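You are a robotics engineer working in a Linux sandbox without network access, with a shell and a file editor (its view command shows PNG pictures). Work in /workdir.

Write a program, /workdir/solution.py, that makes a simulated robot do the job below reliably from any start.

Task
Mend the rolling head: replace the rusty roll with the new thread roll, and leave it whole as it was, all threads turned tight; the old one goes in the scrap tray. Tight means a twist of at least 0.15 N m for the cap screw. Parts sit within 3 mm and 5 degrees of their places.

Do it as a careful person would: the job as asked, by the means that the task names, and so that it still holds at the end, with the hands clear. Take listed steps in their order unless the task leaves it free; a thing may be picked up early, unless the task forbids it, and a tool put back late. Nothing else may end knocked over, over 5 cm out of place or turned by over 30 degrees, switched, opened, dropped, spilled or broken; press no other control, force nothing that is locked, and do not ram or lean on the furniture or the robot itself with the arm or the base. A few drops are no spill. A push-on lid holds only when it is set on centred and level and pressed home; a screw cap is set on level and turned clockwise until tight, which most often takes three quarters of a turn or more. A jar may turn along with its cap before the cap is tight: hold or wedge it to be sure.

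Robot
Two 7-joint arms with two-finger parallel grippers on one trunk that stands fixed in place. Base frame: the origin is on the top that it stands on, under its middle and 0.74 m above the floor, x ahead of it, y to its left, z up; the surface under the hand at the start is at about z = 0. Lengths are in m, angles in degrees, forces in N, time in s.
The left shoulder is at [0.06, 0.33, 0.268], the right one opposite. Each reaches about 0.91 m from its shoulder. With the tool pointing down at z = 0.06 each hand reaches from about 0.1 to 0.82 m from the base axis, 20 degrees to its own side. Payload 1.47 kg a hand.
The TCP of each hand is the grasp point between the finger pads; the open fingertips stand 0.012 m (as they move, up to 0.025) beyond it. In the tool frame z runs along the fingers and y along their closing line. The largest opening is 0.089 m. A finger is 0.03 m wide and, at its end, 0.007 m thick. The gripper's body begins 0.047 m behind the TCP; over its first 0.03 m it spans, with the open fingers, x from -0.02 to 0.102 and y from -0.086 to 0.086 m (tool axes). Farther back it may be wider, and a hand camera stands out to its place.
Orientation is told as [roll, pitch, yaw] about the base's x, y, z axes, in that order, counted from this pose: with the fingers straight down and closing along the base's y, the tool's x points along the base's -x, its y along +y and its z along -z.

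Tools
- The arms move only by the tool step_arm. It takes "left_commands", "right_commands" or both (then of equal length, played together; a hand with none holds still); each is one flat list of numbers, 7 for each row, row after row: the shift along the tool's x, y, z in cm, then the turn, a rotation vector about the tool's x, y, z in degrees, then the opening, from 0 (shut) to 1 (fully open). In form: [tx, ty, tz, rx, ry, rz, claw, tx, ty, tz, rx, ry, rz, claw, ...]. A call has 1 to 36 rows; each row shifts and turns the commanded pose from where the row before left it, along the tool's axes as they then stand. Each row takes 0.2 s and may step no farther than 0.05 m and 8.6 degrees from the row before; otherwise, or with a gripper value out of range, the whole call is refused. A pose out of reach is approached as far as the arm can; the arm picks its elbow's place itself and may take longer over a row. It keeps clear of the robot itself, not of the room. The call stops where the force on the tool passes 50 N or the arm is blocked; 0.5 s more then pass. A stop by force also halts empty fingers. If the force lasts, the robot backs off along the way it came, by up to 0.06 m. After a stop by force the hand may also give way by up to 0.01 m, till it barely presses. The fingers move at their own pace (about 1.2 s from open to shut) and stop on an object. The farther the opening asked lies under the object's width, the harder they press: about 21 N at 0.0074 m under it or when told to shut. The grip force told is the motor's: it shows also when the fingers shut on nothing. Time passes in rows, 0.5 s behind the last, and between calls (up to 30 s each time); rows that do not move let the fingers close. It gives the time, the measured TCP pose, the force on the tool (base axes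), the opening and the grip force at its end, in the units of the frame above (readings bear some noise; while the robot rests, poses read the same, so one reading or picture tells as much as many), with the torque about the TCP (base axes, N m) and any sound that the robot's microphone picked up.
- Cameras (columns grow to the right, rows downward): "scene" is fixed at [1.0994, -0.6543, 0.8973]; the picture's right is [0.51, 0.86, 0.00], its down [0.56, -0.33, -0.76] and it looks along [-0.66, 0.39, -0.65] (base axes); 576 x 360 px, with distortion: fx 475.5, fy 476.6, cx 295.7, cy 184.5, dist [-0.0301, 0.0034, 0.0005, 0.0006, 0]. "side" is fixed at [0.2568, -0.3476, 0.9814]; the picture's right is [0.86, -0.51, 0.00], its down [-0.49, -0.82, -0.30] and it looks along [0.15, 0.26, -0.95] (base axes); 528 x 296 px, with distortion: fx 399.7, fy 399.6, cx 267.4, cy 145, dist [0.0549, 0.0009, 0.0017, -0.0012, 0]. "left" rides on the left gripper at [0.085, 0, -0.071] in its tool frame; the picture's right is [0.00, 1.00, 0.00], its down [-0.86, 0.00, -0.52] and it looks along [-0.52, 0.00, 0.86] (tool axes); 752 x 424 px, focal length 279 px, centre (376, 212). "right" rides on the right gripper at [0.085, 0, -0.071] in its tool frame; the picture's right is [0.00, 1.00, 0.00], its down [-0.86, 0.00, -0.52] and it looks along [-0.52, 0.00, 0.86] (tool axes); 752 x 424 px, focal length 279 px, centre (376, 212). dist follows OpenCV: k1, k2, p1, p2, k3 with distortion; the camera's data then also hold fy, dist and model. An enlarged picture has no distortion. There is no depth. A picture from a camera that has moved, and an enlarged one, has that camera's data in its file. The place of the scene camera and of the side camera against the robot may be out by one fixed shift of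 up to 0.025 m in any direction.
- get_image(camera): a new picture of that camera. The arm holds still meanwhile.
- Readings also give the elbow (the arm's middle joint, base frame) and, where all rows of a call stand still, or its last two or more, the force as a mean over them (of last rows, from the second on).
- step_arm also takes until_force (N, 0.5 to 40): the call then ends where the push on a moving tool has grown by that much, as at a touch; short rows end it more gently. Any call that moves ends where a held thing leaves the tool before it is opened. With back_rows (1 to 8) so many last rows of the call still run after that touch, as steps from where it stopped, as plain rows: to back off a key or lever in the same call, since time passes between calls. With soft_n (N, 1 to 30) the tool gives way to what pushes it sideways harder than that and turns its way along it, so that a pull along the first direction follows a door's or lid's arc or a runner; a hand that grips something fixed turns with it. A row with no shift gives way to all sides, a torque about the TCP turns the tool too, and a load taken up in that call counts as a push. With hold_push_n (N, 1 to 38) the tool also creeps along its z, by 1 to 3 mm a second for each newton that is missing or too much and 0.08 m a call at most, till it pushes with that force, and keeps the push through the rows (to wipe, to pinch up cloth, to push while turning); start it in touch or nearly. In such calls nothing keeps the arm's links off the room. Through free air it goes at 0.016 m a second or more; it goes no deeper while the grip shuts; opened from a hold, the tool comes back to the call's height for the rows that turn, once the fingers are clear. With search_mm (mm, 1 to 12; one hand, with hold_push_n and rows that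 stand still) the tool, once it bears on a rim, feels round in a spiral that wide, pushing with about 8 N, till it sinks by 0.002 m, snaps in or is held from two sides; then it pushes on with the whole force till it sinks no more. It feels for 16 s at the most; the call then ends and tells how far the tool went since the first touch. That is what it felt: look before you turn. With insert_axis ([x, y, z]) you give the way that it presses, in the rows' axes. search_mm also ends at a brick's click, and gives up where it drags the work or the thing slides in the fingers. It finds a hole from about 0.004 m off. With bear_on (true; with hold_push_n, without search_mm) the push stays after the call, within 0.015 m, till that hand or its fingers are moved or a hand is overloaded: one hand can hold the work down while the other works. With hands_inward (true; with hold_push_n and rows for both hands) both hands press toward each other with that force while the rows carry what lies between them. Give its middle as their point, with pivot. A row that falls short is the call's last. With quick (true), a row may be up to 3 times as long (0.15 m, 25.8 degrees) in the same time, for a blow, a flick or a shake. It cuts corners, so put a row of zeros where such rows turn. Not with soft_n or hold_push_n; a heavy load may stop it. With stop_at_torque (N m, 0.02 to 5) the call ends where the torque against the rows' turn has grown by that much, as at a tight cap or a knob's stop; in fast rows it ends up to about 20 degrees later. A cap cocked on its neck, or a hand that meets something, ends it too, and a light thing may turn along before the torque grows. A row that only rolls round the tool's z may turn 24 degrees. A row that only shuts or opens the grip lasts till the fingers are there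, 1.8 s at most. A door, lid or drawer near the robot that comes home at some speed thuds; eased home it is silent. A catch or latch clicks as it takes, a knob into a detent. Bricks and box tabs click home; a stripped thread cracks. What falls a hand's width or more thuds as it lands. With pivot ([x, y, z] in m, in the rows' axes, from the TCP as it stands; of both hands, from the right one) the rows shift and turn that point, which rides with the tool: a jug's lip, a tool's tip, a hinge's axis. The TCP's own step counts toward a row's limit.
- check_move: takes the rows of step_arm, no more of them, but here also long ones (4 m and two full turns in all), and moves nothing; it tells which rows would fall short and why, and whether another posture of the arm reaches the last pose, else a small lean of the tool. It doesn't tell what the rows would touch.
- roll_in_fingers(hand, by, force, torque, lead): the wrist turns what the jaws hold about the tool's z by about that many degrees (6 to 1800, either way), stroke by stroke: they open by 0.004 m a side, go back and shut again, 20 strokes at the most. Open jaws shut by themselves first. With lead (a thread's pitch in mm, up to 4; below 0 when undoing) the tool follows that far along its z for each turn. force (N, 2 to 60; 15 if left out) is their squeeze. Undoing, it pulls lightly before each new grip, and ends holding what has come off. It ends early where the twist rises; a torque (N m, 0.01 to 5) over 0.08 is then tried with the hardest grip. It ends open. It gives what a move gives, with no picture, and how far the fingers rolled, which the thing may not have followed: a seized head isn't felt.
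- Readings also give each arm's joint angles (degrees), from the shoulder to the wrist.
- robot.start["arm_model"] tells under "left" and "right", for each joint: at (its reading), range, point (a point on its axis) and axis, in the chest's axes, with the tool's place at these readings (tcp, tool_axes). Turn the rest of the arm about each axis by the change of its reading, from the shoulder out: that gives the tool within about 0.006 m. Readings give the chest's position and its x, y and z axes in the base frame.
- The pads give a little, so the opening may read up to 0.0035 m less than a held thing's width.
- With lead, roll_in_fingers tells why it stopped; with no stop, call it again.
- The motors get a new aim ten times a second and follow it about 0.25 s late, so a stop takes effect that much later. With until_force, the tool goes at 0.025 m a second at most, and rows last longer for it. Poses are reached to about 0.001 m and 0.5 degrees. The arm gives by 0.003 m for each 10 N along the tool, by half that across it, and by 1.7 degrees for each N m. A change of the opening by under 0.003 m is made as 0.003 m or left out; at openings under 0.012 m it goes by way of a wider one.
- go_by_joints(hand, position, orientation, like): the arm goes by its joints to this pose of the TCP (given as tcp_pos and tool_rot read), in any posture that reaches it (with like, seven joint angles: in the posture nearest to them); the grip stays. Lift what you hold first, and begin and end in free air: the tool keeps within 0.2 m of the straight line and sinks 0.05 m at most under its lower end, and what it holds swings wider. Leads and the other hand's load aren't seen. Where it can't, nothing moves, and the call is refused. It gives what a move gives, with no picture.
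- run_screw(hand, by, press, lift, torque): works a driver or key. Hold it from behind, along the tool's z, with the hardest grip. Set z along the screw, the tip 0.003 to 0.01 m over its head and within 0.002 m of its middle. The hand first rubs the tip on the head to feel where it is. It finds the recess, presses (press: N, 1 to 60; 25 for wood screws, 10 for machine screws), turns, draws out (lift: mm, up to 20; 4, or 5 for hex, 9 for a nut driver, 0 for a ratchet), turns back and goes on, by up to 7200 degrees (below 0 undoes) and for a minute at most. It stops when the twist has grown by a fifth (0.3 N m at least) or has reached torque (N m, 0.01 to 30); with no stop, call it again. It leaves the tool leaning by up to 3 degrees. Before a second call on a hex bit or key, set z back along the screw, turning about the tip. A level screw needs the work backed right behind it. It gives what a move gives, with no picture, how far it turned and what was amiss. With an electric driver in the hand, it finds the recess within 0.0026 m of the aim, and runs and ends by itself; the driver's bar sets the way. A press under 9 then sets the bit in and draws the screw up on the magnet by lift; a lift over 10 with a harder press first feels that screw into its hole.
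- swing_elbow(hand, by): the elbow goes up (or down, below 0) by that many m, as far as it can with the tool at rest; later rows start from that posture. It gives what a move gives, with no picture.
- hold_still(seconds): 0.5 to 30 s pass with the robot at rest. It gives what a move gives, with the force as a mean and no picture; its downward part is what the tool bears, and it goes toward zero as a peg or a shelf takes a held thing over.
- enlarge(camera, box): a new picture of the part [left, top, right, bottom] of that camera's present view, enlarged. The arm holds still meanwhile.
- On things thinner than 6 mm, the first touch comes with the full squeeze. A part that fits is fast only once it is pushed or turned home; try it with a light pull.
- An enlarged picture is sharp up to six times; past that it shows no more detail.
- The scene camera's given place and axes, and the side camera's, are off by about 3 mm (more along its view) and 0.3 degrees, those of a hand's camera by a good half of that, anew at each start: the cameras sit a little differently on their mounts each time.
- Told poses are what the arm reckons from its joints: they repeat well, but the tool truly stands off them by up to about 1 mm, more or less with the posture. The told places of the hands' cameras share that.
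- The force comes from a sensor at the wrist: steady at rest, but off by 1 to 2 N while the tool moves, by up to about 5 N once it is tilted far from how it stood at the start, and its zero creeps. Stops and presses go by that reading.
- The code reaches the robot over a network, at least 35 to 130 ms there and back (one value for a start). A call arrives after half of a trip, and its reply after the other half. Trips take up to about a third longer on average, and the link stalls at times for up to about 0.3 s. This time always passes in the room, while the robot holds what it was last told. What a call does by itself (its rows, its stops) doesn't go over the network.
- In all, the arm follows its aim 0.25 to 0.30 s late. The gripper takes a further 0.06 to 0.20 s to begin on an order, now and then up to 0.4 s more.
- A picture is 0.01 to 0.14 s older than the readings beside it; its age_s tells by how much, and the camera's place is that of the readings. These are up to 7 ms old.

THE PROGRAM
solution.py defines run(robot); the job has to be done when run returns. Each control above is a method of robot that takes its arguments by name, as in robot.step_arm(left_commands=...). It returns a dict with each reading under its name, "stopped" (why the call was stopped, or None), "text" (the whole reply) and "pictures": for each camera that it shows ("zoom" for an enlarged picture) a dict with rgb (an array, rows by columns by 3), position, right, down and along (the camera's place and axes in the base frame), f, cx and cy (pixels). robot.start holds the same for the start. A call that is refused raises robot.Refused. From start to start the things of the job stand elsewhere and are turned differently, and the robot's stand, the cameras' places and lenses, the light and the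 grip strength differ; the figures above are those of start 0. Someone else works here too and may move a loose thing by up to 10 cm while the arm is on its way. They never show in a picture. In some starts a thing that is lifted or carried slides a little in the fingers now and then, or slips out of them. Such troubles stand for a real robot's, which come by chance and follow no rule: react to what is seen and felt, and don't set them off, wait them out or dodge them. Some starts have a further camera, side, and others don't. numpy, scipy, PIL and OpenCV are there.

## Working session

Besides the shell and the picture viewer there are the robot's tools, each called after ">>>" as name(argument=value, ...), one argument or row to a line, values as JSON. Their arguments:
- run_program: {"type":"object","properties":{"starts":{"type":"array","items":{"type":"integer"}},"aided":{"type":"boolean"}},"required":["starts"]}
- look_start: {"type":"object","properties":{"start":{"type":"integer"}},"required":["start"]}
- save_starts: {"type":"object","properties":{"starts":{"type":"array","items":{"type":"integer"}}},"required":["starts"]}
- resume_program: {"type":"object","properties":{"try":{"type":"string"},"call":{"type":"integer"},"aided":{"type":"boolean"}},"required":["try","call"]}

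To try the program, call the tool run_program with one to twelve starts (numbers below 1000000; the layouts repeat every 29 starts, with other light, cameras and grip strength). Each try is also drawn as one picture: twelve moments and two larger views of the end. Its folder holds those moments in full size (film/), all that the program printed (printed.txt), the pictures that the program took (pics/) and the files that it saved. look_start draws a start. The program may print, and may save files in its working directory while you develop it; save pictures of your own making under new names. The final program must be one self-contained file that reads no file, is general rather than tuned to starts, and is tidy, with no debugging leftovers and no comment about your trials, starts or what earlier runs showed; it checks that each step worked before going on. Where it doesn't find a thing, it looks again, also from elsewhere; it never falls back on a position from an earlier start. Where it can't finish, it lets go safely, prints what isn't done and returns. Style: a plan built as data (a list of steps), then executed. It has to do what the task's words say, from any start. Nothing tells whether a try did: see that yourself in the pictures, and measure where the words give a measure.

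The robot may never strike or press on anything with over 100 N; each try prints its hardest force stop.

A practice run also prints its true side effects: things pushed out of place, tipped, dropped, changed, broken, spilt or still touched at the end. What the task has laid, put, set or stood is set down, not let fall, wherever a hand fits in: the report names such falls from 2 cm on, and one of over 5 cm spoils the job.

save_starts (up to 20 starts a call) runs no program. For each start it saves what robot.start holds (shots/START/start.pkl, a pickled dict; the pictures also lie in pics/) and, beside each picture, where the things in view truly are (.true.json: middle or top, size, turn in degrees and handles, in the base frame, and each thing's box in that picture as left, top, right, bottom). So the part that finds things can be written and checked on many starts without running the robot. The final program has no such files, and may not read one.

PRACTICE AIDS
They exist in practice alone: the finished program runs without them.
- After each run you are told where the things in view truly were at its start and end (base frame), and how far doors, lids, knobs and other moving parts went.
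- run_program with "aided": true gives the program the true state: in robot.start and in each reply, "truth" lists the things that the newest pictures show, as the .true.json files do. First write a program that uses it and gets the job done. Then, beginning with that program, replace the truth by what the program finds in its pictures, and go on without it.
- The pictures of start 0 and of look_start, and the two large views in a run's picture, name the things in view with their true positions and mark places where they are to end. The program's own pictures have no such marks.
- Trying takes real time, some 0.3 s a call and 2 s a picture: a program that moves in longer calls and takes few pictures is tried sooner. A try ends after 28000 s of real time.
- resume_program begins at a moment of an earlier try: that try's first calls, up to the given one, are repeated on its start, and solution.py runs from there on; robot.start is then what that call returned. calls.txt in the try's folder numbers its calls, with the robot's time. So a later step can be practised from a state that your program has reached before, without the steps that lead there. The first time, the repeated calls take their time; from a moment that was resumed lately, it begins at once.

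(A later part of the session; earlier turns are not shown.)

```bash
cd /workdir; cat src/c_view.py src/d_parts.py src/e_room.py
```

```text
# ---------------------------------------------------------------- pictures

STRONG_EDGE = 0.025
NEAR, FAR = 1, -1

# Colours as ranges of hue, saturation and value.
COLOURS = {
    "red": ((-20, 11), (0.26, 1.0), (0.08, 1.0)),
    "orange": ((11, 30), (0.42, 1.0), (0.5, 1.0)),
    "handle": ((5, 36), (0.3, 1.0), (0.12, 1.0)),
    "rust": ((9, 31), (0.25, 1.0), (0.1, 0.65)),
    "bronze": ((32, 56), (0.38, 1.0), (0.2, 1.0)),
    "blue": ((200, 240), (0.42, 1.0), (0.15, 1.0)),
}


def tint(rgb):
    """Colour without brightness: the logarithms of red and of blue over green."""
    tone = np.log(cv2.GaussianBlur(rgb.astype(np.float32), (0, 0), 0.8) + 4)
    return tone[..., [0, 2]] - tone[..., 1:2]


def table_colour(views):
    """Tint and brightness of the table: the commonest colour in the views that is not grey."""
    tints = np.vstack([tint(view.rgb)[::4, ::4].reshape(-1, 2) for view in views])
    greens = np.concatenate([view.rgb[::4, ::4, 1].ravel() for view in views])
    coloured = (np.hypot(*tints.T) > 0.18) & (greens > 50)
    counts, *bins = np.histogram2d(*tints[coloured].T, bins=60, range=[[-1.2, 1.2]] * 2)
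    peak = np.unravel_index(ndimage.gaussian_filter(counts, 1).argmax(), counts.shape)
    near = np.hypot(*(tints - [bins[0][peak[0]] + 0.02, bins[1][peak[1]] + 0.02]).T) < 0.15
    return np.median(tints[near], axis=0), float(np.median(greens[near]))


def sample(image, pixels):
    """The image's values at these pixels, 0 outside it."""
    flat = np.clip(pixels, -9, 9000).reshape(-1, 2).astype(np.float32)
    padded = np.pad(flat, ((0, -len(flat) % 1024), (0, 0))).reshape(-1, 1024, 2)
    values = cv2.remap(image, padded, None, cv2.INTER_LINEAR).reshape(-1, *image.shape[2:])
    return values[:len(flat)].reshape(*pixels.shape[:-1], *image.shape[2:])


class View:
    """One picture, the place that it was taken from, and the table's colour in that camera."""

    def __init__(self, picture, eye, table):
        self.rgb, self.eye, self.table = picture["rgb"], eye, table
        self.axes = np.array([picture[name] for name in ("right", "down", "along")], float)
        self.focal = picture["f"]
        self.centre = np.array([picture["cx"], picture["cy"]], float)
        self._tensors = {}

    def project(self, points):
        local = (np.asarray(points, float) - self.eye) @ self.axes.T
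        return self.centre + self.focal * local[..., :2] / np.maximum(local[..., 2:], 1e-3)

    def shows(self, pixels):
        height, width = self.rgb.shape[:2]
        return np.all((pixels >= 2) & (pixels <= [width - 3, height - 3]), axis=-1)

    def mask(self, colour):
        """1 where the picture has this colour, else 0."""
        rgb = cv2.GaussianBlur(self.rgb.astype(np.float32) / 255, (0, 0), 0.7)
        if colour in COLOURS:
            hsv = cv2.cvtColor(rgb, cv2.COLOR_RGB2HSV)
            hsv[..., 0] = (hsv[..., 0] + 30) % 360 - 30
            low, high = np.array(COLOURS[colour]).T
            return np.all((hsv >= low) & (hsv <= high), axis=2).astype(np.float32)
        tints, brightness = tint(self.rgb), rgb[..., 1] * 255 / self.table[1]
        table = (np.linalg.norm(tints - self.table[0], axis=2) < 0.16) & (brightness > 0.3)
        grey = ~table & (np.linalg.norm(tints, axis=2) < 0.3)
        masks = {"table": table, "steel": grey & (brightness > 0.8), "dark": brightness < 0.72}
        return masks[colour].astype(np.float32)

    def edge_strength(self, pixels, normals, blur=0):
        """How much more the colour changes across an edge at these pixels than along it."""
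        if blur not in self._tensors:
            tone = cv2.GaussianBlur(np.sqrt(self.rgb.astype(np.float32) / 255), (0, 0), 0.8)
            gx, gy = (cv2.Sobel(tone, cv2.CV_32F, i, 1 - i, scale=0.125) for i in (1, 0))
            tensor = np.dstack([(gx * gx - gy * gy).mean(2), (2 * gx * gy).mean(2)])
            if blur:
                size = np.linalg.norm(tensor, axis=2, keepdims=True) + 1e-12
                tensor = cv2.GaussianBlur(tensor / size * np.tanh(size / STRONG_EDGE ** 2), (0, 0), blur)
            self._tensors[blur] = tensor
        tensor = sample(self._tensors[blur], pixels)
        nx, ny = normals[..., 0], normals[..., 1]
        return tensor[..., 0] * (nx * nx - ny * ny) + tensor[..., 1] * 2 * nx * ny


def rim(radius, z, seen=0, centre=(0.0, 0.0), arc=(0.0, 360.0)):
    """Points on a level circle, as rows of (point, tangent, facing).

    seen is NEAR or FAR for a rim that shows only where its outside faces the eye or faces away.
    """
    count = max(4, int(radius * np.radians(arc[1] - arc[0]) / 0.0012))
    out = at(unit(arc[0] + (np.arange(count) + 0.5) * (arc[1] - arc[0]) / count), 0.0)
    return np.stack([at(centre, z) + radius * out, np.cross(UP, out), seen * out], axis=1)


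def outline(corners, radius, z, seen=0):
    """The level outline at this distance around a polygon, in the form that rim gives."""
    pieces = []
    for i, corner in enumerate(corners):
        after = corners[(i + 1) % len(corners)]
        first, last = bearing(corner - corners[i - 1]) - 90, bearing(after - corner) - 90
        pieces.append(rim(radius, z, seen, corner, (first, first + (last - first) % 360)))
        out = at(unit(last), 0.0)
        side = np.linspace(at(corner, z), at(after, z), int(distance(corner, after) / 0.0015))
        pieces.append(np.stack(np.broadcast_arrays(side + radius * out, np.cross(UP, out), seen * out), axis=1))
    return np.vstack(pieces)


def draw(view, edges, origin, axes):
    """Pixels and picture normals of a part's edges at one pose or many, and which are seen."""
    points, tangents, facing = (edges[:, i] @ np.swapaxes(axes, -1, -2) for i in range(3))
    points = points + origin[..., None, :]
    pixels = view.project(points)
    along = view.project(points + 1e-4 * tangents) - pixels
    normals = along[..., ::-1] * [1, -1] / (np.linalg.norm(along, axis=-1, keepdims=True) + 1e-9)
    visible = (np.sum(facing * (view.eye - points), axis=-1) >= 0) & view.shows(pixels)
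    return pixels, normals, visible


def snap(view, pixels, normals, reach):
    """The way from each pixel along its normal to the best edge within reach, and its weight."""
    steps = np.arange(-reach - 0.5, reach + 0.51, 0.25)
    probes = pixels[:, None] + steps[:, None] * normals[:, None]
    strength = np.sqrt(np.maximum(view.edge_strength(probes, normals[:, None]), 0))
    strength = ndimage.gaussian_filter1d(strength, 2.0, axis=1, mode="nearest")
    peaks, inner = np.zeros_like(strength), strength[:, 1:-1]
    peaks[:, 1:-1] = np.where((inner > strength[:, :-2]) & (inner >= strength[:, 2:]), inner, 0)
    peaks = np.tanh(peaks / STRONG_EDGE)
    best = np.argmax(peaks * np.exp(-0.5 * (steps / reach) ** 2), axis=1)
    return steps[best], peaks[np.arange(len(best)), best]


def refine(sights, edges, guess, sway):
    """Fit the parameters of a part's pose to the edges in each (view, pose function) pair.

    sway tells how far each parameter may be from its guess.  Gives the parameters and the
    share of the part's edges that the pictures then bear out.
    """
    guess = found = np.array(guess, float)

    def misses(parameters, matches):
        out = []
        for (view, pose), (points, targets, normals, weight) in zip(sights, matches):
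            origin, axes = pose(parameters)
            out.append(np.sum((view.project(points @ axes.T + origin) - targets) * normals, axis=1) * weight)
        return np.concatenate(out + [(parameters - guess) / sway])

    for reach in (4.0, 3.0, 2.0, 1.5):
        matches = []
        for view, pose in sights:
            pixels, normals, visible = draw(view, edges, *pose(found))
            if visible.sum() < 10:
                return found, 0.0
            pixels, normals = pixels[visible], normals[visible]
            way, weight = snap(view, pixels, normals, reach)
            matches.append((edges[visible, 0], pixels + way[:, None] * normals, normals, weight))
        found = least_squares(misses, found, loss="soft_l1", f_scale=0.4, x_scale=sway,
                              max_nfev=8, args=(matches,)).x
    weights = np.concatenate([match[3] for match in matches])
    return found, float(np.mean((weights > 0.25) & (np.abs(misses(found, matches)[:len(weights)]) < weights)))


def match(view, edges, pose, ranges):
    """Search each parameter's (low, high, step) for the part, and refine the best few poses.

    A step should move the part's edges by about a millimetre.  Gives what refine gives.
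    """
    steps = np.array([step for _, _, step in ranges])
    grid = np.stack(np.meshgrid(*[np.arange(low, high + step / 2, step) for low, high, step in ranges],
                                indexing="ij"), axis=-1)
    trials, few = grid.reshape(-1, len(ranges)), edges[::1 + len(edges) // 160]
    blur = max(1, round(0.0005 * view.focal / np.linalg.norm(pose(trials.mean(0))[0] - view.eye)))
    scores = []
    for batch in np.array_split(trials, 1 + len(trials) // 1000):
        pixels, normals, visible = draw(view, few, *pose(batch))
        scores.append(np.sum(view.edge_strength(pixels, normals, blur) * visible, axis=1))
    scores = np.concatenate(scores).reshape(grid.shape[:-1])
    peaks = np.where(scores == ndimage.maximum_filter(scores, 3), scores, -np.inf).ravel()
    best = [i for i in np.argsort(-peaks)[:4] if peaks[i] > -np.inf]
    return max((refine([(view, pose)], edges, trials[i], 2 * steps) for i in best), key=lambda fit: fit[1])


# ---------------------------------------------------------------- the things of the job

# Heights in the head: where a roll, a washer and the plate bear, and the screws' heads when tight.
ROLL_SEAT, WASHER_SEAT, PLATE_SEAT, SCREW_TOP = 0.044, 0.070, 0.076, 0.092
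PIN_TOP = 0.082
PINS = 0.031 * unit(np.array([0.0, 120.0, 240.0]))
SCREW_WIDTH, THREAD_LENGTH, THREAD_PITCH = 0.013, 0.008, 0.00125
TRAY_FLOOR = 0.004
# The key, from the middle of its handle: the way to its tip, and the three corners that a hand
# camera sees it end at (tip, near and far end of the handle), as along, down and rounding radius.
KEY_LENGTH, KEY_DEPTH = 0.099, 0.004
KEY_CORNERS = np.array([[0.0023, 0.0985, 0.0008], [0.0355, 0.006, 0.004], [-0.0325, -0.004, 0.004]])
HOLDER_FLOOR, HOLDER_TOP = 0.004, 0.045


def screw_edges(centre):
    """The head of a screw that bears on the plate."""
    return np.vstack([rim(0.0065, 0.0155, FAR, centre), rim(0.0065, 0.008, NEAR, centre)])


BARE_PLATE_EDGES = np.vstack([
    rim(0.009, 0.0245), rim(0.0105, 0.026), rim(0.0124, 0.026), rim(0.013, 0.008, NEAR),
    outline(PINS, 0.014, 0.008), outline(PINS, 0.014, 0.0, NEAR)])
PLATE_EDGES = np.vstack([BARE_PLATE_EDGES, *map(screw_edges, PINS)])
ROLL_EDGES = np.vstack([
    rim(0.0082, 0.025, FAR), rim(0.0092, 0.026), rim(0.0205, 0.026), rim(0.0212, 0.0254, NEAR),
    rim(0.023, 0.0238, NEAR), rim(0.023, 0.0038, NEAR)])
WASHER_EDGES = np.vstack([
    rim(0.0083, 0.0008, FAR), rim(0.0083, 0.0052, FAR), rim(0.0091, 0.006), rim(0.0146, 0.006),
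    rim(0.015, 0.0053, NEAR), rim(0.015, 0.0004, NEAR)])
HOLE_EDGES = np.vstack([rim(0.0055, HOLDER_TOP), rim(0.004, HOLDER_TOP - 0.0015)])

# radius, height: the space that it takes.  look: how it shows from afar, as rings of
# (colour, height, inner radius, outer radius, share of the ring that has the colour).
# period: the turn after which it looks the same, 0 if it is round.  grip: its width, the
# fingertips' height over its underside, and how far off its middle the pads take it.
@dataclass(eq=False)
class Thing:
    name: str
    radius: float
    height: float
    look: tuple
    edges: np.ndarray = None
    period: float = 0
    grip: tuple = None


Grip = namedtuple("Grip", "width tips offset")
Place = namedtuple("Place", "pos yaw")      # pos is the middle of the underside

HEAD = Thing("rolling head", 0.093, 0.102, (
    ("steel", 0.086, 0.013, 0.024, 0.9), ("dark", 0.012, 0.056, 0.066, 0.8),
    ("table", 0.0, 0.097, 0.11, 0.9)))
KEY = Thing("hex key", 0.06, 0.112, (
    ("orange", 0.105, 0.0, 0.007, 1.0), ("orange", 0.105, 0.025, 0.036, 0.17),
    ("blue", 0.01, 0.015, 0.04, 0.3)), grip=Grip(0.018, None, 0.0))
HOLE = Thing("key holder's hole", 0.004, HOLDER_TOP, (), HOLE_EDGES)
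TRAY = Thing("scrap tray", 0.083, 0.03, (
    ("red", 0.02, 0.03, 0.05, 1.0), ("red", 0.02, 0.05, 0.07, 0.7),
    ("table", 0.015, 0.088, 0.1, 0.9)), period=180)
PLATE = Thing("front plate", 0.045, 0.026, (
    ("steel", 0.012, 0.013, 0.026, 0.8), ("table", 0.008, 0.048, 0.058, 0.9)),
    BARE_PLATE_EDGES, 120, Grip(0.026, 0.012, 0.0085))
WASHER = Thing("washer", 0.015, 0.006, (
    ("bronze", 0.005, 0.01, 0.014, 0.9), ("table", 0.003, 0.02, 0.028, 0.9)),
    WASHER_EDGES, 0, Grip(0.030, 0.001, 0.0))
RUSTY_ROLL = Thing("rusty roll", 0.023, 0.026, (
    ("rust", 0.026, 0.011, 0.02, 0.8), ("rust", 0.026, 0.0, 0.011, 0.6)),
    ROLL_EDGES, 0, Grip(0.046, 0.003, 0.0))
NEW_ROLL = Thing("new roll", 0.023, 0.026, (
    ("steel", 0.026, 0.011, 0.02, 0.95), ("table", 0.018, 0.03, 0.035, 0.95),
    ("table", 0.018, 0.035, 0.04, 0.95)),
    ROLL_EDGES, 0, Grip(0.046, 0.003, 0.0))
# The coloured oblongs that show from above: colour, height, length and width.
OBLONGS = {KEY: ("handle", HOLDER_FLOOR + KEY_LENGTH, 0.076, 0.018), TRAY: ("red", 0.03, 0.13, 0.1)}


# ---------------------------------------------------------------- the table from above

CELL, MAP_CORNER = 0.002, np.array([-0.15, -0.65])
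MAP = MAP_CORNER + CELL * np.moveaxis(np.mgrid[0:500, 0:650], 0, -1)


def from_above(view, image, z):
    """The image laid onto the map at this height."""
    corner = at(MAP_CORNER, z) - view.eye
    camera = np.array([[view.focal, 0, view.centre[0]], [0, view.focal, view.centre[1]], [0, 0, 1]])
    warp = camera @ view.axes @ np.column_stack([[0, CELL, 0], [CELL, 0, 0], corner])
    ahead = (at(MAP, z) - view.eye) @ view.axes[2] > 0.01
    return ahead * cv2.warpPerspective(image, warp, MAP.shape[1::-1], flags=cv2.INTER_LINEAR | cv2.WARP_INVERSE_MAP)


def likeness(view, thing):
    """A map of how much each place looks like the thing; about 1 where it is."""
    score = np.ones(MAP.shape[:2])
    for colour, z, inner, outer, share in thing.look:
        cells = int(outer / CELL)
        radii = CELL * np.hypot(*np.mgrid[-cells:cells + 1, -cells:cells + 1])
        ring = ((radii >= inner) & (radii <= outer)).astype(np.float32)
        found = cv2.filter2D(from_above(view, view.mask(colour), z), -1, ring / ring.sum())
        score *= np.minimum(found / share, 1.15)
    return score


def sighting(views, thing, allowed):
    """The allowed place where the views agree best that the thing is, or None."""
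    score = np.sort([likeness(view, thing) for view in views], axis=0)[-2:].mean(0) * allowed
    score = ndimage.gaussian_filter(score, 0.7)
    if score.max() < 0.6:
        return None
    patches, _ = ndimage.label(score > 0.95 * score.max())
    return MAP[patches == patches.flat[score.argmax()]].mean(0)


class Room:
    """Where there is room on the table: maps of the bare table, and the things on it."""

    LOW, HIGH = 0.0, 0.07

    def __init__(self, views, places):
        """A place is clear at a height if some line of sight passes there and meets the table."""
        self.places, self.clear = places, {}
        for z in (self.LOW, self.HIGH):
            clear = np.max([from_above(view, np.maximum(view.mask("table"), view.mask("red") * (z > 0)), z)
                            for view in views], axis=0) > 0.5
            for thing, place in places.items():
                clear |= distance(MAP, place.pos) < thing.radius + 0.01
            for shoulder in SHOULDERS.values():
                clear &= distance(MAP, shoulder) > 0.07
            blocked = ndimage.binary_opening(~clear, iterations=2, border_value=1)
            self.clear[z] = (CELL * ndimage.distance_transform_edt(~blocked)).astype(np.float32)

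    def clearance(self, points, ignore=()):
        """How far each point is, sideways, from anything that reaches up to it."""
        cells = ((points[..., :2] - MAP_CORNER) / CELL)[..., ::-1]
        room = np.where(points[..., 2] < self.HIGH - 0.01, *(sample(self.clear[z], cells) for z in self.clear))
        for thing, place in self.places.items():
            if thing not in ignore:
                below = points[..., 2] < place.pos[2] + thing.height + 0.01
                room = np.where(below, np.minimum(room, distance(points, place.pos) - thing.radius), room)
        return room

    def hand_clearance(self, pos, axes, gap, ignore):
        """The least clearance of the fingers, their knuckles and the body with the camera."""
        points = [(x, side * (gap / 2 + out), z) for x in (-0.015, 0.015) for side in (-1, 1)
                  for out, z in ((0.012, 0.02), (0.035, -0.025))]
        points += [(x, y, -0.047) for x in np.linspace(-0.02, 0.102, 5) for y in np.linspace(-0.07, 0.07, 5)]
        return self.clearance(pos + np.array(points) @ axes.T, ignore).min()

    def free_spot(self, thing, near, arms, shunned):
        """A bare spot near this place, in easy reach of these arms and away from the shunned places."""
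        spots = MAP[::4, ::4].reshape(-1, 2)
        cost = distance(spots, near)
        cost += 10 * np.maximum(0, thing.radius + 0.035 - self.clearance(at(spots, 0.0), [thing]))
        cost += 3 * np.maximum(0, 0.09 - self.clearance(at(spots, self.HIGH), [thing, HEAD]))
        for arm in arms:
            cost += 10 * np.maximum(0, np.abs(distance(spots, arm.shoulder) - 0.43) - 0.19)
        for pos in shunned:
            cost += distance(spots, pos) < 0.08
        return at(spots[cost.argmin()], 0.0)
```

```bash
cd /workdir; cat src/f_fit.py src/g_hands.py
```

```text
# ---------------------------------------------------------------- measuring things

GOOD_FIT = 0.45


def around(value, spread, step):
    return value - spread, value + spread, step


def upright(values):
    """The pose of a thing that stands at x, y, z with this yaw."""
    return values[..., :3], turn("z", values[..., 3])


def fit_standing(view, thing, pos, spread, heights=(0.0, 0.0, 1e-5)):
    """Where the thing stands within spread of pos, or None."""
    yaws = (0.0, thing.period - 2.0, 2.0) if thing.period else (0.0, 0.0, 1e-3)
    step = 0.002 if thing.period else 0.001
    ranges = [around(pos[0], spread, step), around(pos[1], spread, step),
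              (pos[2] + heights[0], pos[2] + heights[1], heights[2]), yaws]
    found, share = match(view, thing.edges, upright, ranges)
    return Place(found[:3], found[3]) if share > GOOD_FIT else None


def fit_head(views, tool_axes, pos):
    """The head's place and the camera's shift, from views of the plate at several wrist turns."""
    singles = [fit_standing(view, PLATE, at(pos, PLATE_SEAT), 0.012, (-0.003, 0.003, 0.003)) for view in views]
    seen = [(view, axes, place) for view, axes, place in zip(views, tool_axes, singles) if place]
    if len(seen) < 3:
        return None
    x, y, *shift = np.linalg.lstsq(np.vstack([np.hstack([np.eye(3, 2), -axes]) for _, axes, _ in seen]),
                                   np.concatenate([place.pos - PLATE_SEAT * UP for _, _, place in seen]),
                                   rcond=None)[0]
    sights = [(view, lambda p, axes=axes: (at(p, PLATE_SEAT) - axes @ p[3:], turn("z", p[2])))
              for view, axes, _ in seen]
    found = [x, y, seen[0][2].yaw, *shift]
    for _ in range(3):
        found, share = refine(sights, PLATE_EDGES, found, np.array([0.003, 0.003, 3, 0.003, 0.003, 0.003]))
    return (Place(at(found, 0.0), found[2]), found[3:]) if share > GOOD_FIT else None


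def rustiest_side(views, head):
    """The direction from the head's middle to the roll whose rim is the rustiest."""
    def rust(yaw):
        rim_points = at(head.pos[:2] + 0.031 * unit(yaw) + 0.019 * unit(yaw + np.arange(-90, 91, 5)), WASHER_SEAT)
        return np.mean([sample(view.mask("rust"), view.project(rim_points)) for view in views])

    sides = head.yaw + np.array([0, 120, 240])
    shares = np.array([rust(yaw) for yaw in sides])
    if shares.max() < 0.1 or shares.max() < 2 * np.median(shares):
        raise Trouble("no roll stands out as rusty")
    return sides[shares.argmax()]


def fit_rise(view, edges, seat):
    """How far a part stands above this seat, or None if it is not seen there."""
    (x, y, z), yaw = seat
    found, share = match(view, edges, upright, [
        around(x, 0, 1e-4), around(y, 0, 1e-4), (z - 0.002, z + 0.012, 0.0005), around(yaw, 0, 0.1)])
    return found[2] - z if share > GOOD_FIT else None


def fit_oblong(view, thing, pos):
    """The place and long way of the key's handle or of the tray, from its colour near pos; or None."""
    colour, z, length, width = OBLONGS[thing]
    coloured = ndimage.binary_opening(ndimage.binary_fill_holes(from_above(view, view.mask(colour), z) > 0.5))
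    patches, _ = ndimage.label(coloured)
    near = patches[coloured & (distance(MAP, pos) < width / 2 + 0.006)]
    if not len(near):
        return None
    cells = MAP[patches == np.bincount(near).argmax()]
    spreads, ways = np.linalg.eigh(np.cov(cells.T))
    if np.abs(np.sqrt(12 * spreads) - [width, length]).max() > 0.016:
        return None
    return Place(at(cells.mean(0), 0.0), bearing(ways[:, 1]))


@dataclass
class Hold:
    """How a thing sits in the fingers.

    values are the tool's x, y, z of the middle of its top face, its tilt about the fingers'
    closing line, and its yaw against the tool's.
    """

    thing: Thing
    values: np.ndarray

    @property
    def tilt(self):
        return self.values[3]

    @property
    def length(self):
        return self.thing.height

    def pose(self, values):
        """The middle of the thing's underside, and its axes, in the tool's frame."""
        axes = turn("y", values[..., 3]) @ TOOL_DOWN @ turn("z", values[..., 4])
        return values[..., :3] - self.length * axes[..., 2], axes

    def tool_at(self, foot, yaw):
        """The tool's pose at this yaw that brings the thing's underside to foot, upright."""
        axes = pointing_down(yaw, -np.clip(self.tilt, -25, 25))
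        return foot - axes @ self.pose(self.values)[0], axes

    def measure(self, view, pos, axes):
        """Take the values from this view, with the tool at pos; False if the thing is not seen."""
        def pose(values):
            origin, own_axes = self.pose(values)
            return pos + origin @ axes.T, axes @ own_axes

        x, _, z, tilt, spin = self.values
        y_range, spin_range = around(0, 0, 0.0003), around(spin, 0, 1.0 if self.thing.period else 1e-3)
        fits = []
        for x_range, z_range, tilt_range in (
                (around(x, 0.002, 0.001), around(z, 0.002, 0.001), around(tilt, 2, 2)),
                (around(x, 0.012, 0.0015), (z - 0.006, z + 0.024, 0.0015), around(0, 42, 3.5))):
            fits.append(match(view, self.thing.edges, pose, [x_range, y_range, z_range, tilt_range, spin_range]))
            if fits[-1][1] > 0.7:
                break
        values, share = max(fits, key=lambda fit: fit[1])
        if share > GOOD_FIT:
            self.values = values
        return share > GOOD_FIT


class KeyHold(Hold):
    """The key in the fingers; the values tell of the middle of its handle."""

    length = KEY_LENGTH

    def measure(self, view, pos, axes):
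        """Solve for the key's pose from the angles at which its tip and its handle's ends show."""
        eye = ((view.eye - pos) @ axes)[[0, 2]]
        angles = np.arange(8.0, 68.0, 0.03)
        x, z = (eye + 0.18 * unit(90 + angles)).T

        def strip(image, *offsets):
            points = np.array([np.column_stack([x, np.full_like(x, y), z]) for y in offsets])
            return sample(image, view.project(pos + points @ axes.T)).mean(0)

        middle, tone = np.linspace(-0.0015, 0.0015, 7), np.sqrt(view.rgb.astype(np.float32))
        coloured = np.max([strip(view.mask("handle"), y) for y in np.linspace(-0.012, 0.012, 5)], axis=0) > 0.5
        runs, count = ndimage.label(ndimage.binary_closing(coloured, np.ones(40)))
        if not count:
            return False
        handle = np.flatnonzero(runs == np.bincount(runs)[1:].argmax() + 1)
        if handle[-1] > len(angles) - 30:
            return False
        change = np.linalg.norm(ndimage.gaussian_filter1d(strip(tone, *middle), 3, axis=0, order=1), axis=1)
        near, far = (np.argmax(change * (np.abs(np.arange(len(angles)) - end) < 20)) for end in handle[[0, -1]])
        shade = (strip(tone, *middle)[:, 1] / (strip(tone, -0.007, -0.006, 0.006, 0.007)[:, 1] + 1e-3))[:max(0, near - 20)]
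        if len(shade) < 100 or shade[-20:].mean() > 0.85:
            return False
        beyond = np.flatnonzero(shade > (1 + shade[-20:].mean()) / 2)
        if not len(beyond):
            return False
        seen = angles[[beyond[-1], near, far]]

        def misses(values):
            sights = values[:2] + KEY_CORNERS[:, :2] @ turn("z", values[2])[:2, :2] - eye
            rounding = np.degrees(KEY_CORNERS[:, 2] / np.linalg.norm(sights, axis=1))
            return bearing(sights) - 90 + rounding * [-1, -1, 1] - seen

        fit = least_squares(misses, self.values[[0, 2, 3]], x_scale=[0.001, 0.001, 1.0])
        if fit.cost > 1e-3 or abs(fit.x[0]) > 0.015 or not -0.02 < fit.x[1] < 0.036:
            return False
        self.values[[0, 2, 3]] = fit.x
        return True


# ---------------------------------------------------------------- finding, taking and putting

TRIES = 5
LEAN = -15.0                # a tool that leans outward reaches closer to its own base
WRISTS = np.arange(30.0, 331.0, 15.0)


class Workbench:
    """The two arms, what they know of the table, and the handling of loose parts."""

    def __init__(self, robot):
        self.arms = [Arm(robot, side) for side in SHOULDERS]
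        self.arm = self.main = self.arms[0]     # the arm at work; the one that works on the head
        self.places, self.room, self.hold = {}, None, None

    def use(self, arm):
        if not all(other.park() for other in self.arms if other is not arm):
            raise Trouble("an arm does not get out of the way")
        self.arm = arm

    def go(self, pos, yaw, pitch=0.0):
        if not (self.arm.travel(pos, yaw, pitch) or self.is_lost() or self.arm.travel(pos, yaw, pitch)):
            raise Trouble("the hand does not get to its place")

    # Finding.

    def look_around(self, pos):
        """Four views from pos, with the camera turned all round."""
        views = []
        for wrist in sorted((45, 135, 225, 315), reverse=self.arm.last_joint * self.arm.shoulder[1] > 0):
            self.go(pos, self.arm.heading(pos) + wrist)
            views.append(self.arm.look())
        if self.arm.table_colour is None:
            self.arm.table_colour = table_colour(views)
            for view in views:
                view.table = self.arm.table_colour
        return views

    def look_over_table(self, out=0.36, inward=30.0):
        """Views all round from high over each arm's half of the table."""
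        views = []
        for arm in sorted(self.arms, key=lambda arm: arm is not self.arm):
            self.use(arm)
            views += self.look_around(at(arm.shoulder + out * unit(-inward * np.sign(arm.shoulder[1])), LOOKOUT_HEIGHT))
        return views

    def spot(self, thing, views, near=None):
        """Note where the views show the thing, if they do; other things' places do not count."""
        allowed = np.min([distance(MAP, arm.shoulder) for arm in self.arms], axis=0) < 0.72
        if near is not None:
            allowed &= distance(MAP, near) < 0.16
        if thing.grip:
            allowed &= distance(MAP, self.places[HEAD].pos) > 0.06
        xy = sighting(views, thing, allowed)
        if xy is not None:
            self.places[thing] = Place(at(xy, 0.0), self.places.get(thing, Place(None, 0.0)).yaw)
        return xy is not None

    def search(self, thing):
        """Look for a thing that is not where it was: first from above that place, then everywhere."""
        arm, pos = self.arm, self.places[thing].pos
        out = np.clip(distance(pos, arm.shoulder), 0.25, 0.55)
        found = self.spot(thing, self.look_around(at(arm.shoulder + out * unit(arm.heading(pos)), 0.33)))
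        if not found and not self.hold:
            found = self.spot(thing, self.look_over_table())
            self.use(arm)
        if not found:
            raise Trouble(f"the {thing.name} is nowhere to be seen")

    # Choosing how to turn the hand.

    def best_yaw(self, pos_at, yaws, gap, ignore, pitch=0.0):
        """The yaw, of these, at which the hand reaches pos_at(yaw) with the most room; or None."""
        arm = self.arm
        wrist_now = arm.wrist(arm.aim, yaw_and_pitch(arm.aim_axes)[0])

        def cost(yaw):
            room = self.room.hand_clearance(pos_at(yaw), pointing_down(yaw, pitch), gap, ignore)
            wrist = arm.wrist(pos_at(yaw), yaw)
            return -min(room, 0.03) + 2e-5 * abs(wrist - 180) + 1e-5 * abs(wrist - wrist_now)

        yaws = sorted((yaw for yaw in yaws if arm.wrist_allows(pos_at(yaw), yaw)), key=cost)
        return next((yaw for yaw in yaws[:5] if arm.reaches(pos_at(yaw), yaw, pitch)), None)

    def yaws_at(self, thing, place):
        """The tool yaws at which the fingers fit on the thing at this place."""
        if thing.period:
            return place.yaw + np.arange(0, 360, thing.period)
        if place.pos[2] >= ROLL_SEAT:
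            return place.yaw + np.array([0, 180])
        if place.pos[2] == TRAY_FLOOR:
            return place.yaw + np.array([90, 270])
        return self.arm.heading(place.pos) + WRISTS

    @staticmethod
    def grip_pos(thing, place, yaw, pitch=0.0):
        """Where the TCP stands to take the thing."""
        fingers = pointing_down(yaw, pitch)[:, 2]
        tips = thing.grip.tips + 0.015 * abs(np.sin(np.radians(pitch)))
        return (place.pos + at(thing.grip.offset * unit(yaw), tips)
                - fingertip(thing.grip.width) * fingers + 0.01 * at(fingers, 0.0))

    def choose_grip(self, thing):
        """Yaw and pitch for taking the thing; turns to the other arm if the main one falls short."""
        place = self.places[thing]
        ignore = [thing, HEAD] if place.pos[2] >= ROLL_SEAT else [thing]
        for arm in sorted(self.arms, key=lambda arm: arm is not self.main):
            self.use(arm)
            leaning = [(LEAN, arm.heading(place.pos) + np.array([180, 170, 190]))] * (thing.edges is ROLL_EDGES)
            for pitch, yaws in [(0.0, self.yaws_at(thing, place))] + leaning:
                yaw = self.best_yaw(lambda yaw: self.grip_pos(thing, place, yaw, pitch), yaws,
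                                    thing.grip.width + 0.012, ignore, pitch)
                if yaw is not None:
                    return yaw, pitch
        raise Trouble(f"the {thing.name} is out of reach")

    # Taking.

    def is_lost(self):
        return bool(self.hold) and self.arm.gap < self.hold.thing.grip.width - 0.005

    def check_hold(self):
        """Measure how the held thing sits; False if it has left the fingers."""
        arm, hold = self.arm, self.hold
        for _ in range(2):
            if self.is_lost():
                break
            view = arm.look_closely(arm.pos + arm.axes @ (hold.values[:3] + [0, 0, 0.012]), hold.thing.radius + 0.02)
            if hold.measure(view, arm.pos, arm.axes):
                break
        arm.hang = hold.pose(hold.values)[0][2] + 0.01
        if self.is_lost():
            self.places[hold.thing] = Place(at(arm.pos, 0.0), self.places[hold.thing].yaw)
            self.hold, arm.hang = None, 0.0
        return bool(self.hold)

    def home_in(self, thing, gap):
        """Bring the open hand just above a thing that stands on the table; its yaw and pitch, or None."""
        yaw, pitch = self.choose_grip(thing)
        arm, was = self.arm, self.places[thing]
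        self.go(self.grip_pos(thing, was, yaw, pitch), yaw, pitch)
        arm.set_gap(gap)
        if not self.spot(thing, [arm.look()], near=was.pos):
            self.search(thing)
            return None
        pos = self.places[thing].pos
        if distance(pos, was.pos) > 0.015:
            return None
        arm.move(at(self.grip_pos(thing, was._replace(pos=pos), yaw, pitch), 0.095))
        place = fit_standing(arm.look_closely(pos + thing.height * UP, thing.radius + 0.015), thing, pos, 0.008)
        if place is None:
            return None
        if thing.period:
            place = place._replace(yaw=was.yaw + wrap(place.yaw - was.yaw, thing.period))
            yaw += place.yaw - was.yaw
        self.places[thing] = place
        return yaw, pitch

    def try_to_take(self, thing):
        on_pin = self.places[thing].pos[2] >= ROLL_SEAT
        gap = thing.grip.width + (0.007 if on_pin or thing is PLATE else 0.014)
        grip = self.choose_grip(thing) if on_pin else self.home_in(thing, gap)
        if grip is None:
            return False
        arm, place = self.arm, self.places[thing]
        pos, axes = self.grip_pos(thing, place, *grip), pointing_down(*grip)
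        if on_pin:
            self.go(pos, *grip)
            arm.set_gap(gap)
        arm.move(pos + (thing.height + 0.012) * UP, axes)
        if arm.feel(pos, axes):
            arm.set_gap(0.0)
        if abs(arm.gap - thing.grip.width) > 0.003:
            self.let_go(gap)
            return False
        top = (place.pos + thing.height * UP - arm.pos) @ arm.axes
        self.hold = Hold(thing, np.array([*top, -grip[1], place.yaw - grip[0] if thing.period else 0.0]))
        rise = max(0.015, PIN_TOP + 0.008 - place.pos[2] + 0.005 * (thing is PLATE)) if on_pin else 0.015
        arm.feel(pos + rise * UP, axes, limit=14.0)
        if not self.is_lost() and arm.pos[2] < pos[2] + rise - 0.003:
            arm.feel(pos, axes)
            self.let_go(gap)
            return False
        if not self.check_hold():
            self.places[thing] = place
        return bool(self.hold)

    def take(self, thing):
        for _ in range(2 * TRIES):
            if self.try_to_take(thing):
                return
        raise Trouble(f"the {thing.name} cannot be picked up")

    # Putting.

    def let_go(self, gap):
        """Open the fingers this far and draw them up clear."""
        self.arm.set_gap(gap)
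        self.hold, self.arm.hang = None, 0.0
        self.arm.move(at(self.arm.aim, max(self.arm.aim[2], CLEAR_HEIGHT + 0.026)), step=0.015)

    def carry_to(self, place, ignore):
        """Carry the held thing to above this place; the tool's yaw there, or None if it is lost."""
        hold, thing = self.hold, self.hold.thing
        yaws = [place.yaw - hold.values[4]] if thing is PLATE and place.pos[2] else self.yaws_at(thing, place)
        yaw = self.best_yaw(lambda yaw: hold.tool_at(place.pos, yaw)[0], yaws, thing.grip.width + 0.008,
                            [thing, *ignore], -np.clip(hold.tilt, -25, 25))
        if yaw is None:
            raise Trouble(f"the {thing.name} cannot be brought to its place")
        self.go(hold.tool_at(place.pos, yaw)[0], yaw, -np.clip(hold.tilt, -25, 25))
        return yaw if self.check_hold() else None

    def lower(self, foot, yaw, hover, pauses=()):
        """Lower the held thing, slowly from the hover height on; how far short of foot it stops.

        At each pause on the way the hand gives way to what pushes the thing sideways.
        """
        arm = self.arm
        pos, axes = self.hold.tool_at(foot, yaw)
        if arm.aim[2] > pos[2] + hover + 0.027:
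            arm.move(pos + (hover + 0.025) * UP, axes, step=0.015)
        arm.feel(pos + hover * UP, axes, step=0.005)
        if not self.check_hold():
            return None
        pos, axes = self.hold.tool_at(foot, yaw)
        if np.linalg.norm(pos + hover * UP - arm.aim) > 0.0004:
            arm.move(pos + hover * UP, axes, step=0.005)
        for height in (*pauses, -0.0015):
            if not arm.feel(pos + height * UP, axes, step=0.003, limit=11.0):
                break
            pos = pos + at(arm.given(), 0.0)
        return arm.pos[2] - pos[2] if not self.is_lost() or self.check_hold() else None

    def try_to_set_down(self, place, ignore=()):
        """Set the held thing on the table or in the tray; False if it is lost or something is in the way."""
        thing = self.hold.thing
        yaw = self.carry_to(place, ignore)
        short = None if yaw is None else self.lower(place.pos, yaw, 0.012)
        if short is None:
            return False
        if short > 0.008:
            self.arm.move(self.arm.aim + 0.03 * UP, step=0.01)
            return False
        self.places[thing] = Place(place.pos, yaw + self.hold.values[4])
        self.let_go(thing.grip.width + 0.008)
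        return True

    def set_aside(self):
        """Set the held thing on a free spot of the table that the main arm reaches."""
        thing, shunned = self.hold.thing, []
        while self.hold and len(shunned) < TRIES:
            shunned.append(self.room.free_spot(thing, self.places[thing].pos, {self.arm, self.main}, shunned))
            self.try_to_set_down(Place(shunned[-1], self.places[thing].yaw))
        if self.hold:
            raise Trouble(f"there is no free spot for the {thing.name}")

    def take_squarely(self, thing):
        """Have the thing upright in the main hand, setting it down and taking it anew if need be."""
        for _ in range(TRIES):
            if not self.hold:
                self.take(thing)
            if self.arm is self.main and abs(self.hold.tilt) < 8:
                return
            self.set_aside()
        raise Trouble(f"the {thing.name} does not sit squarely in the fingers")
```

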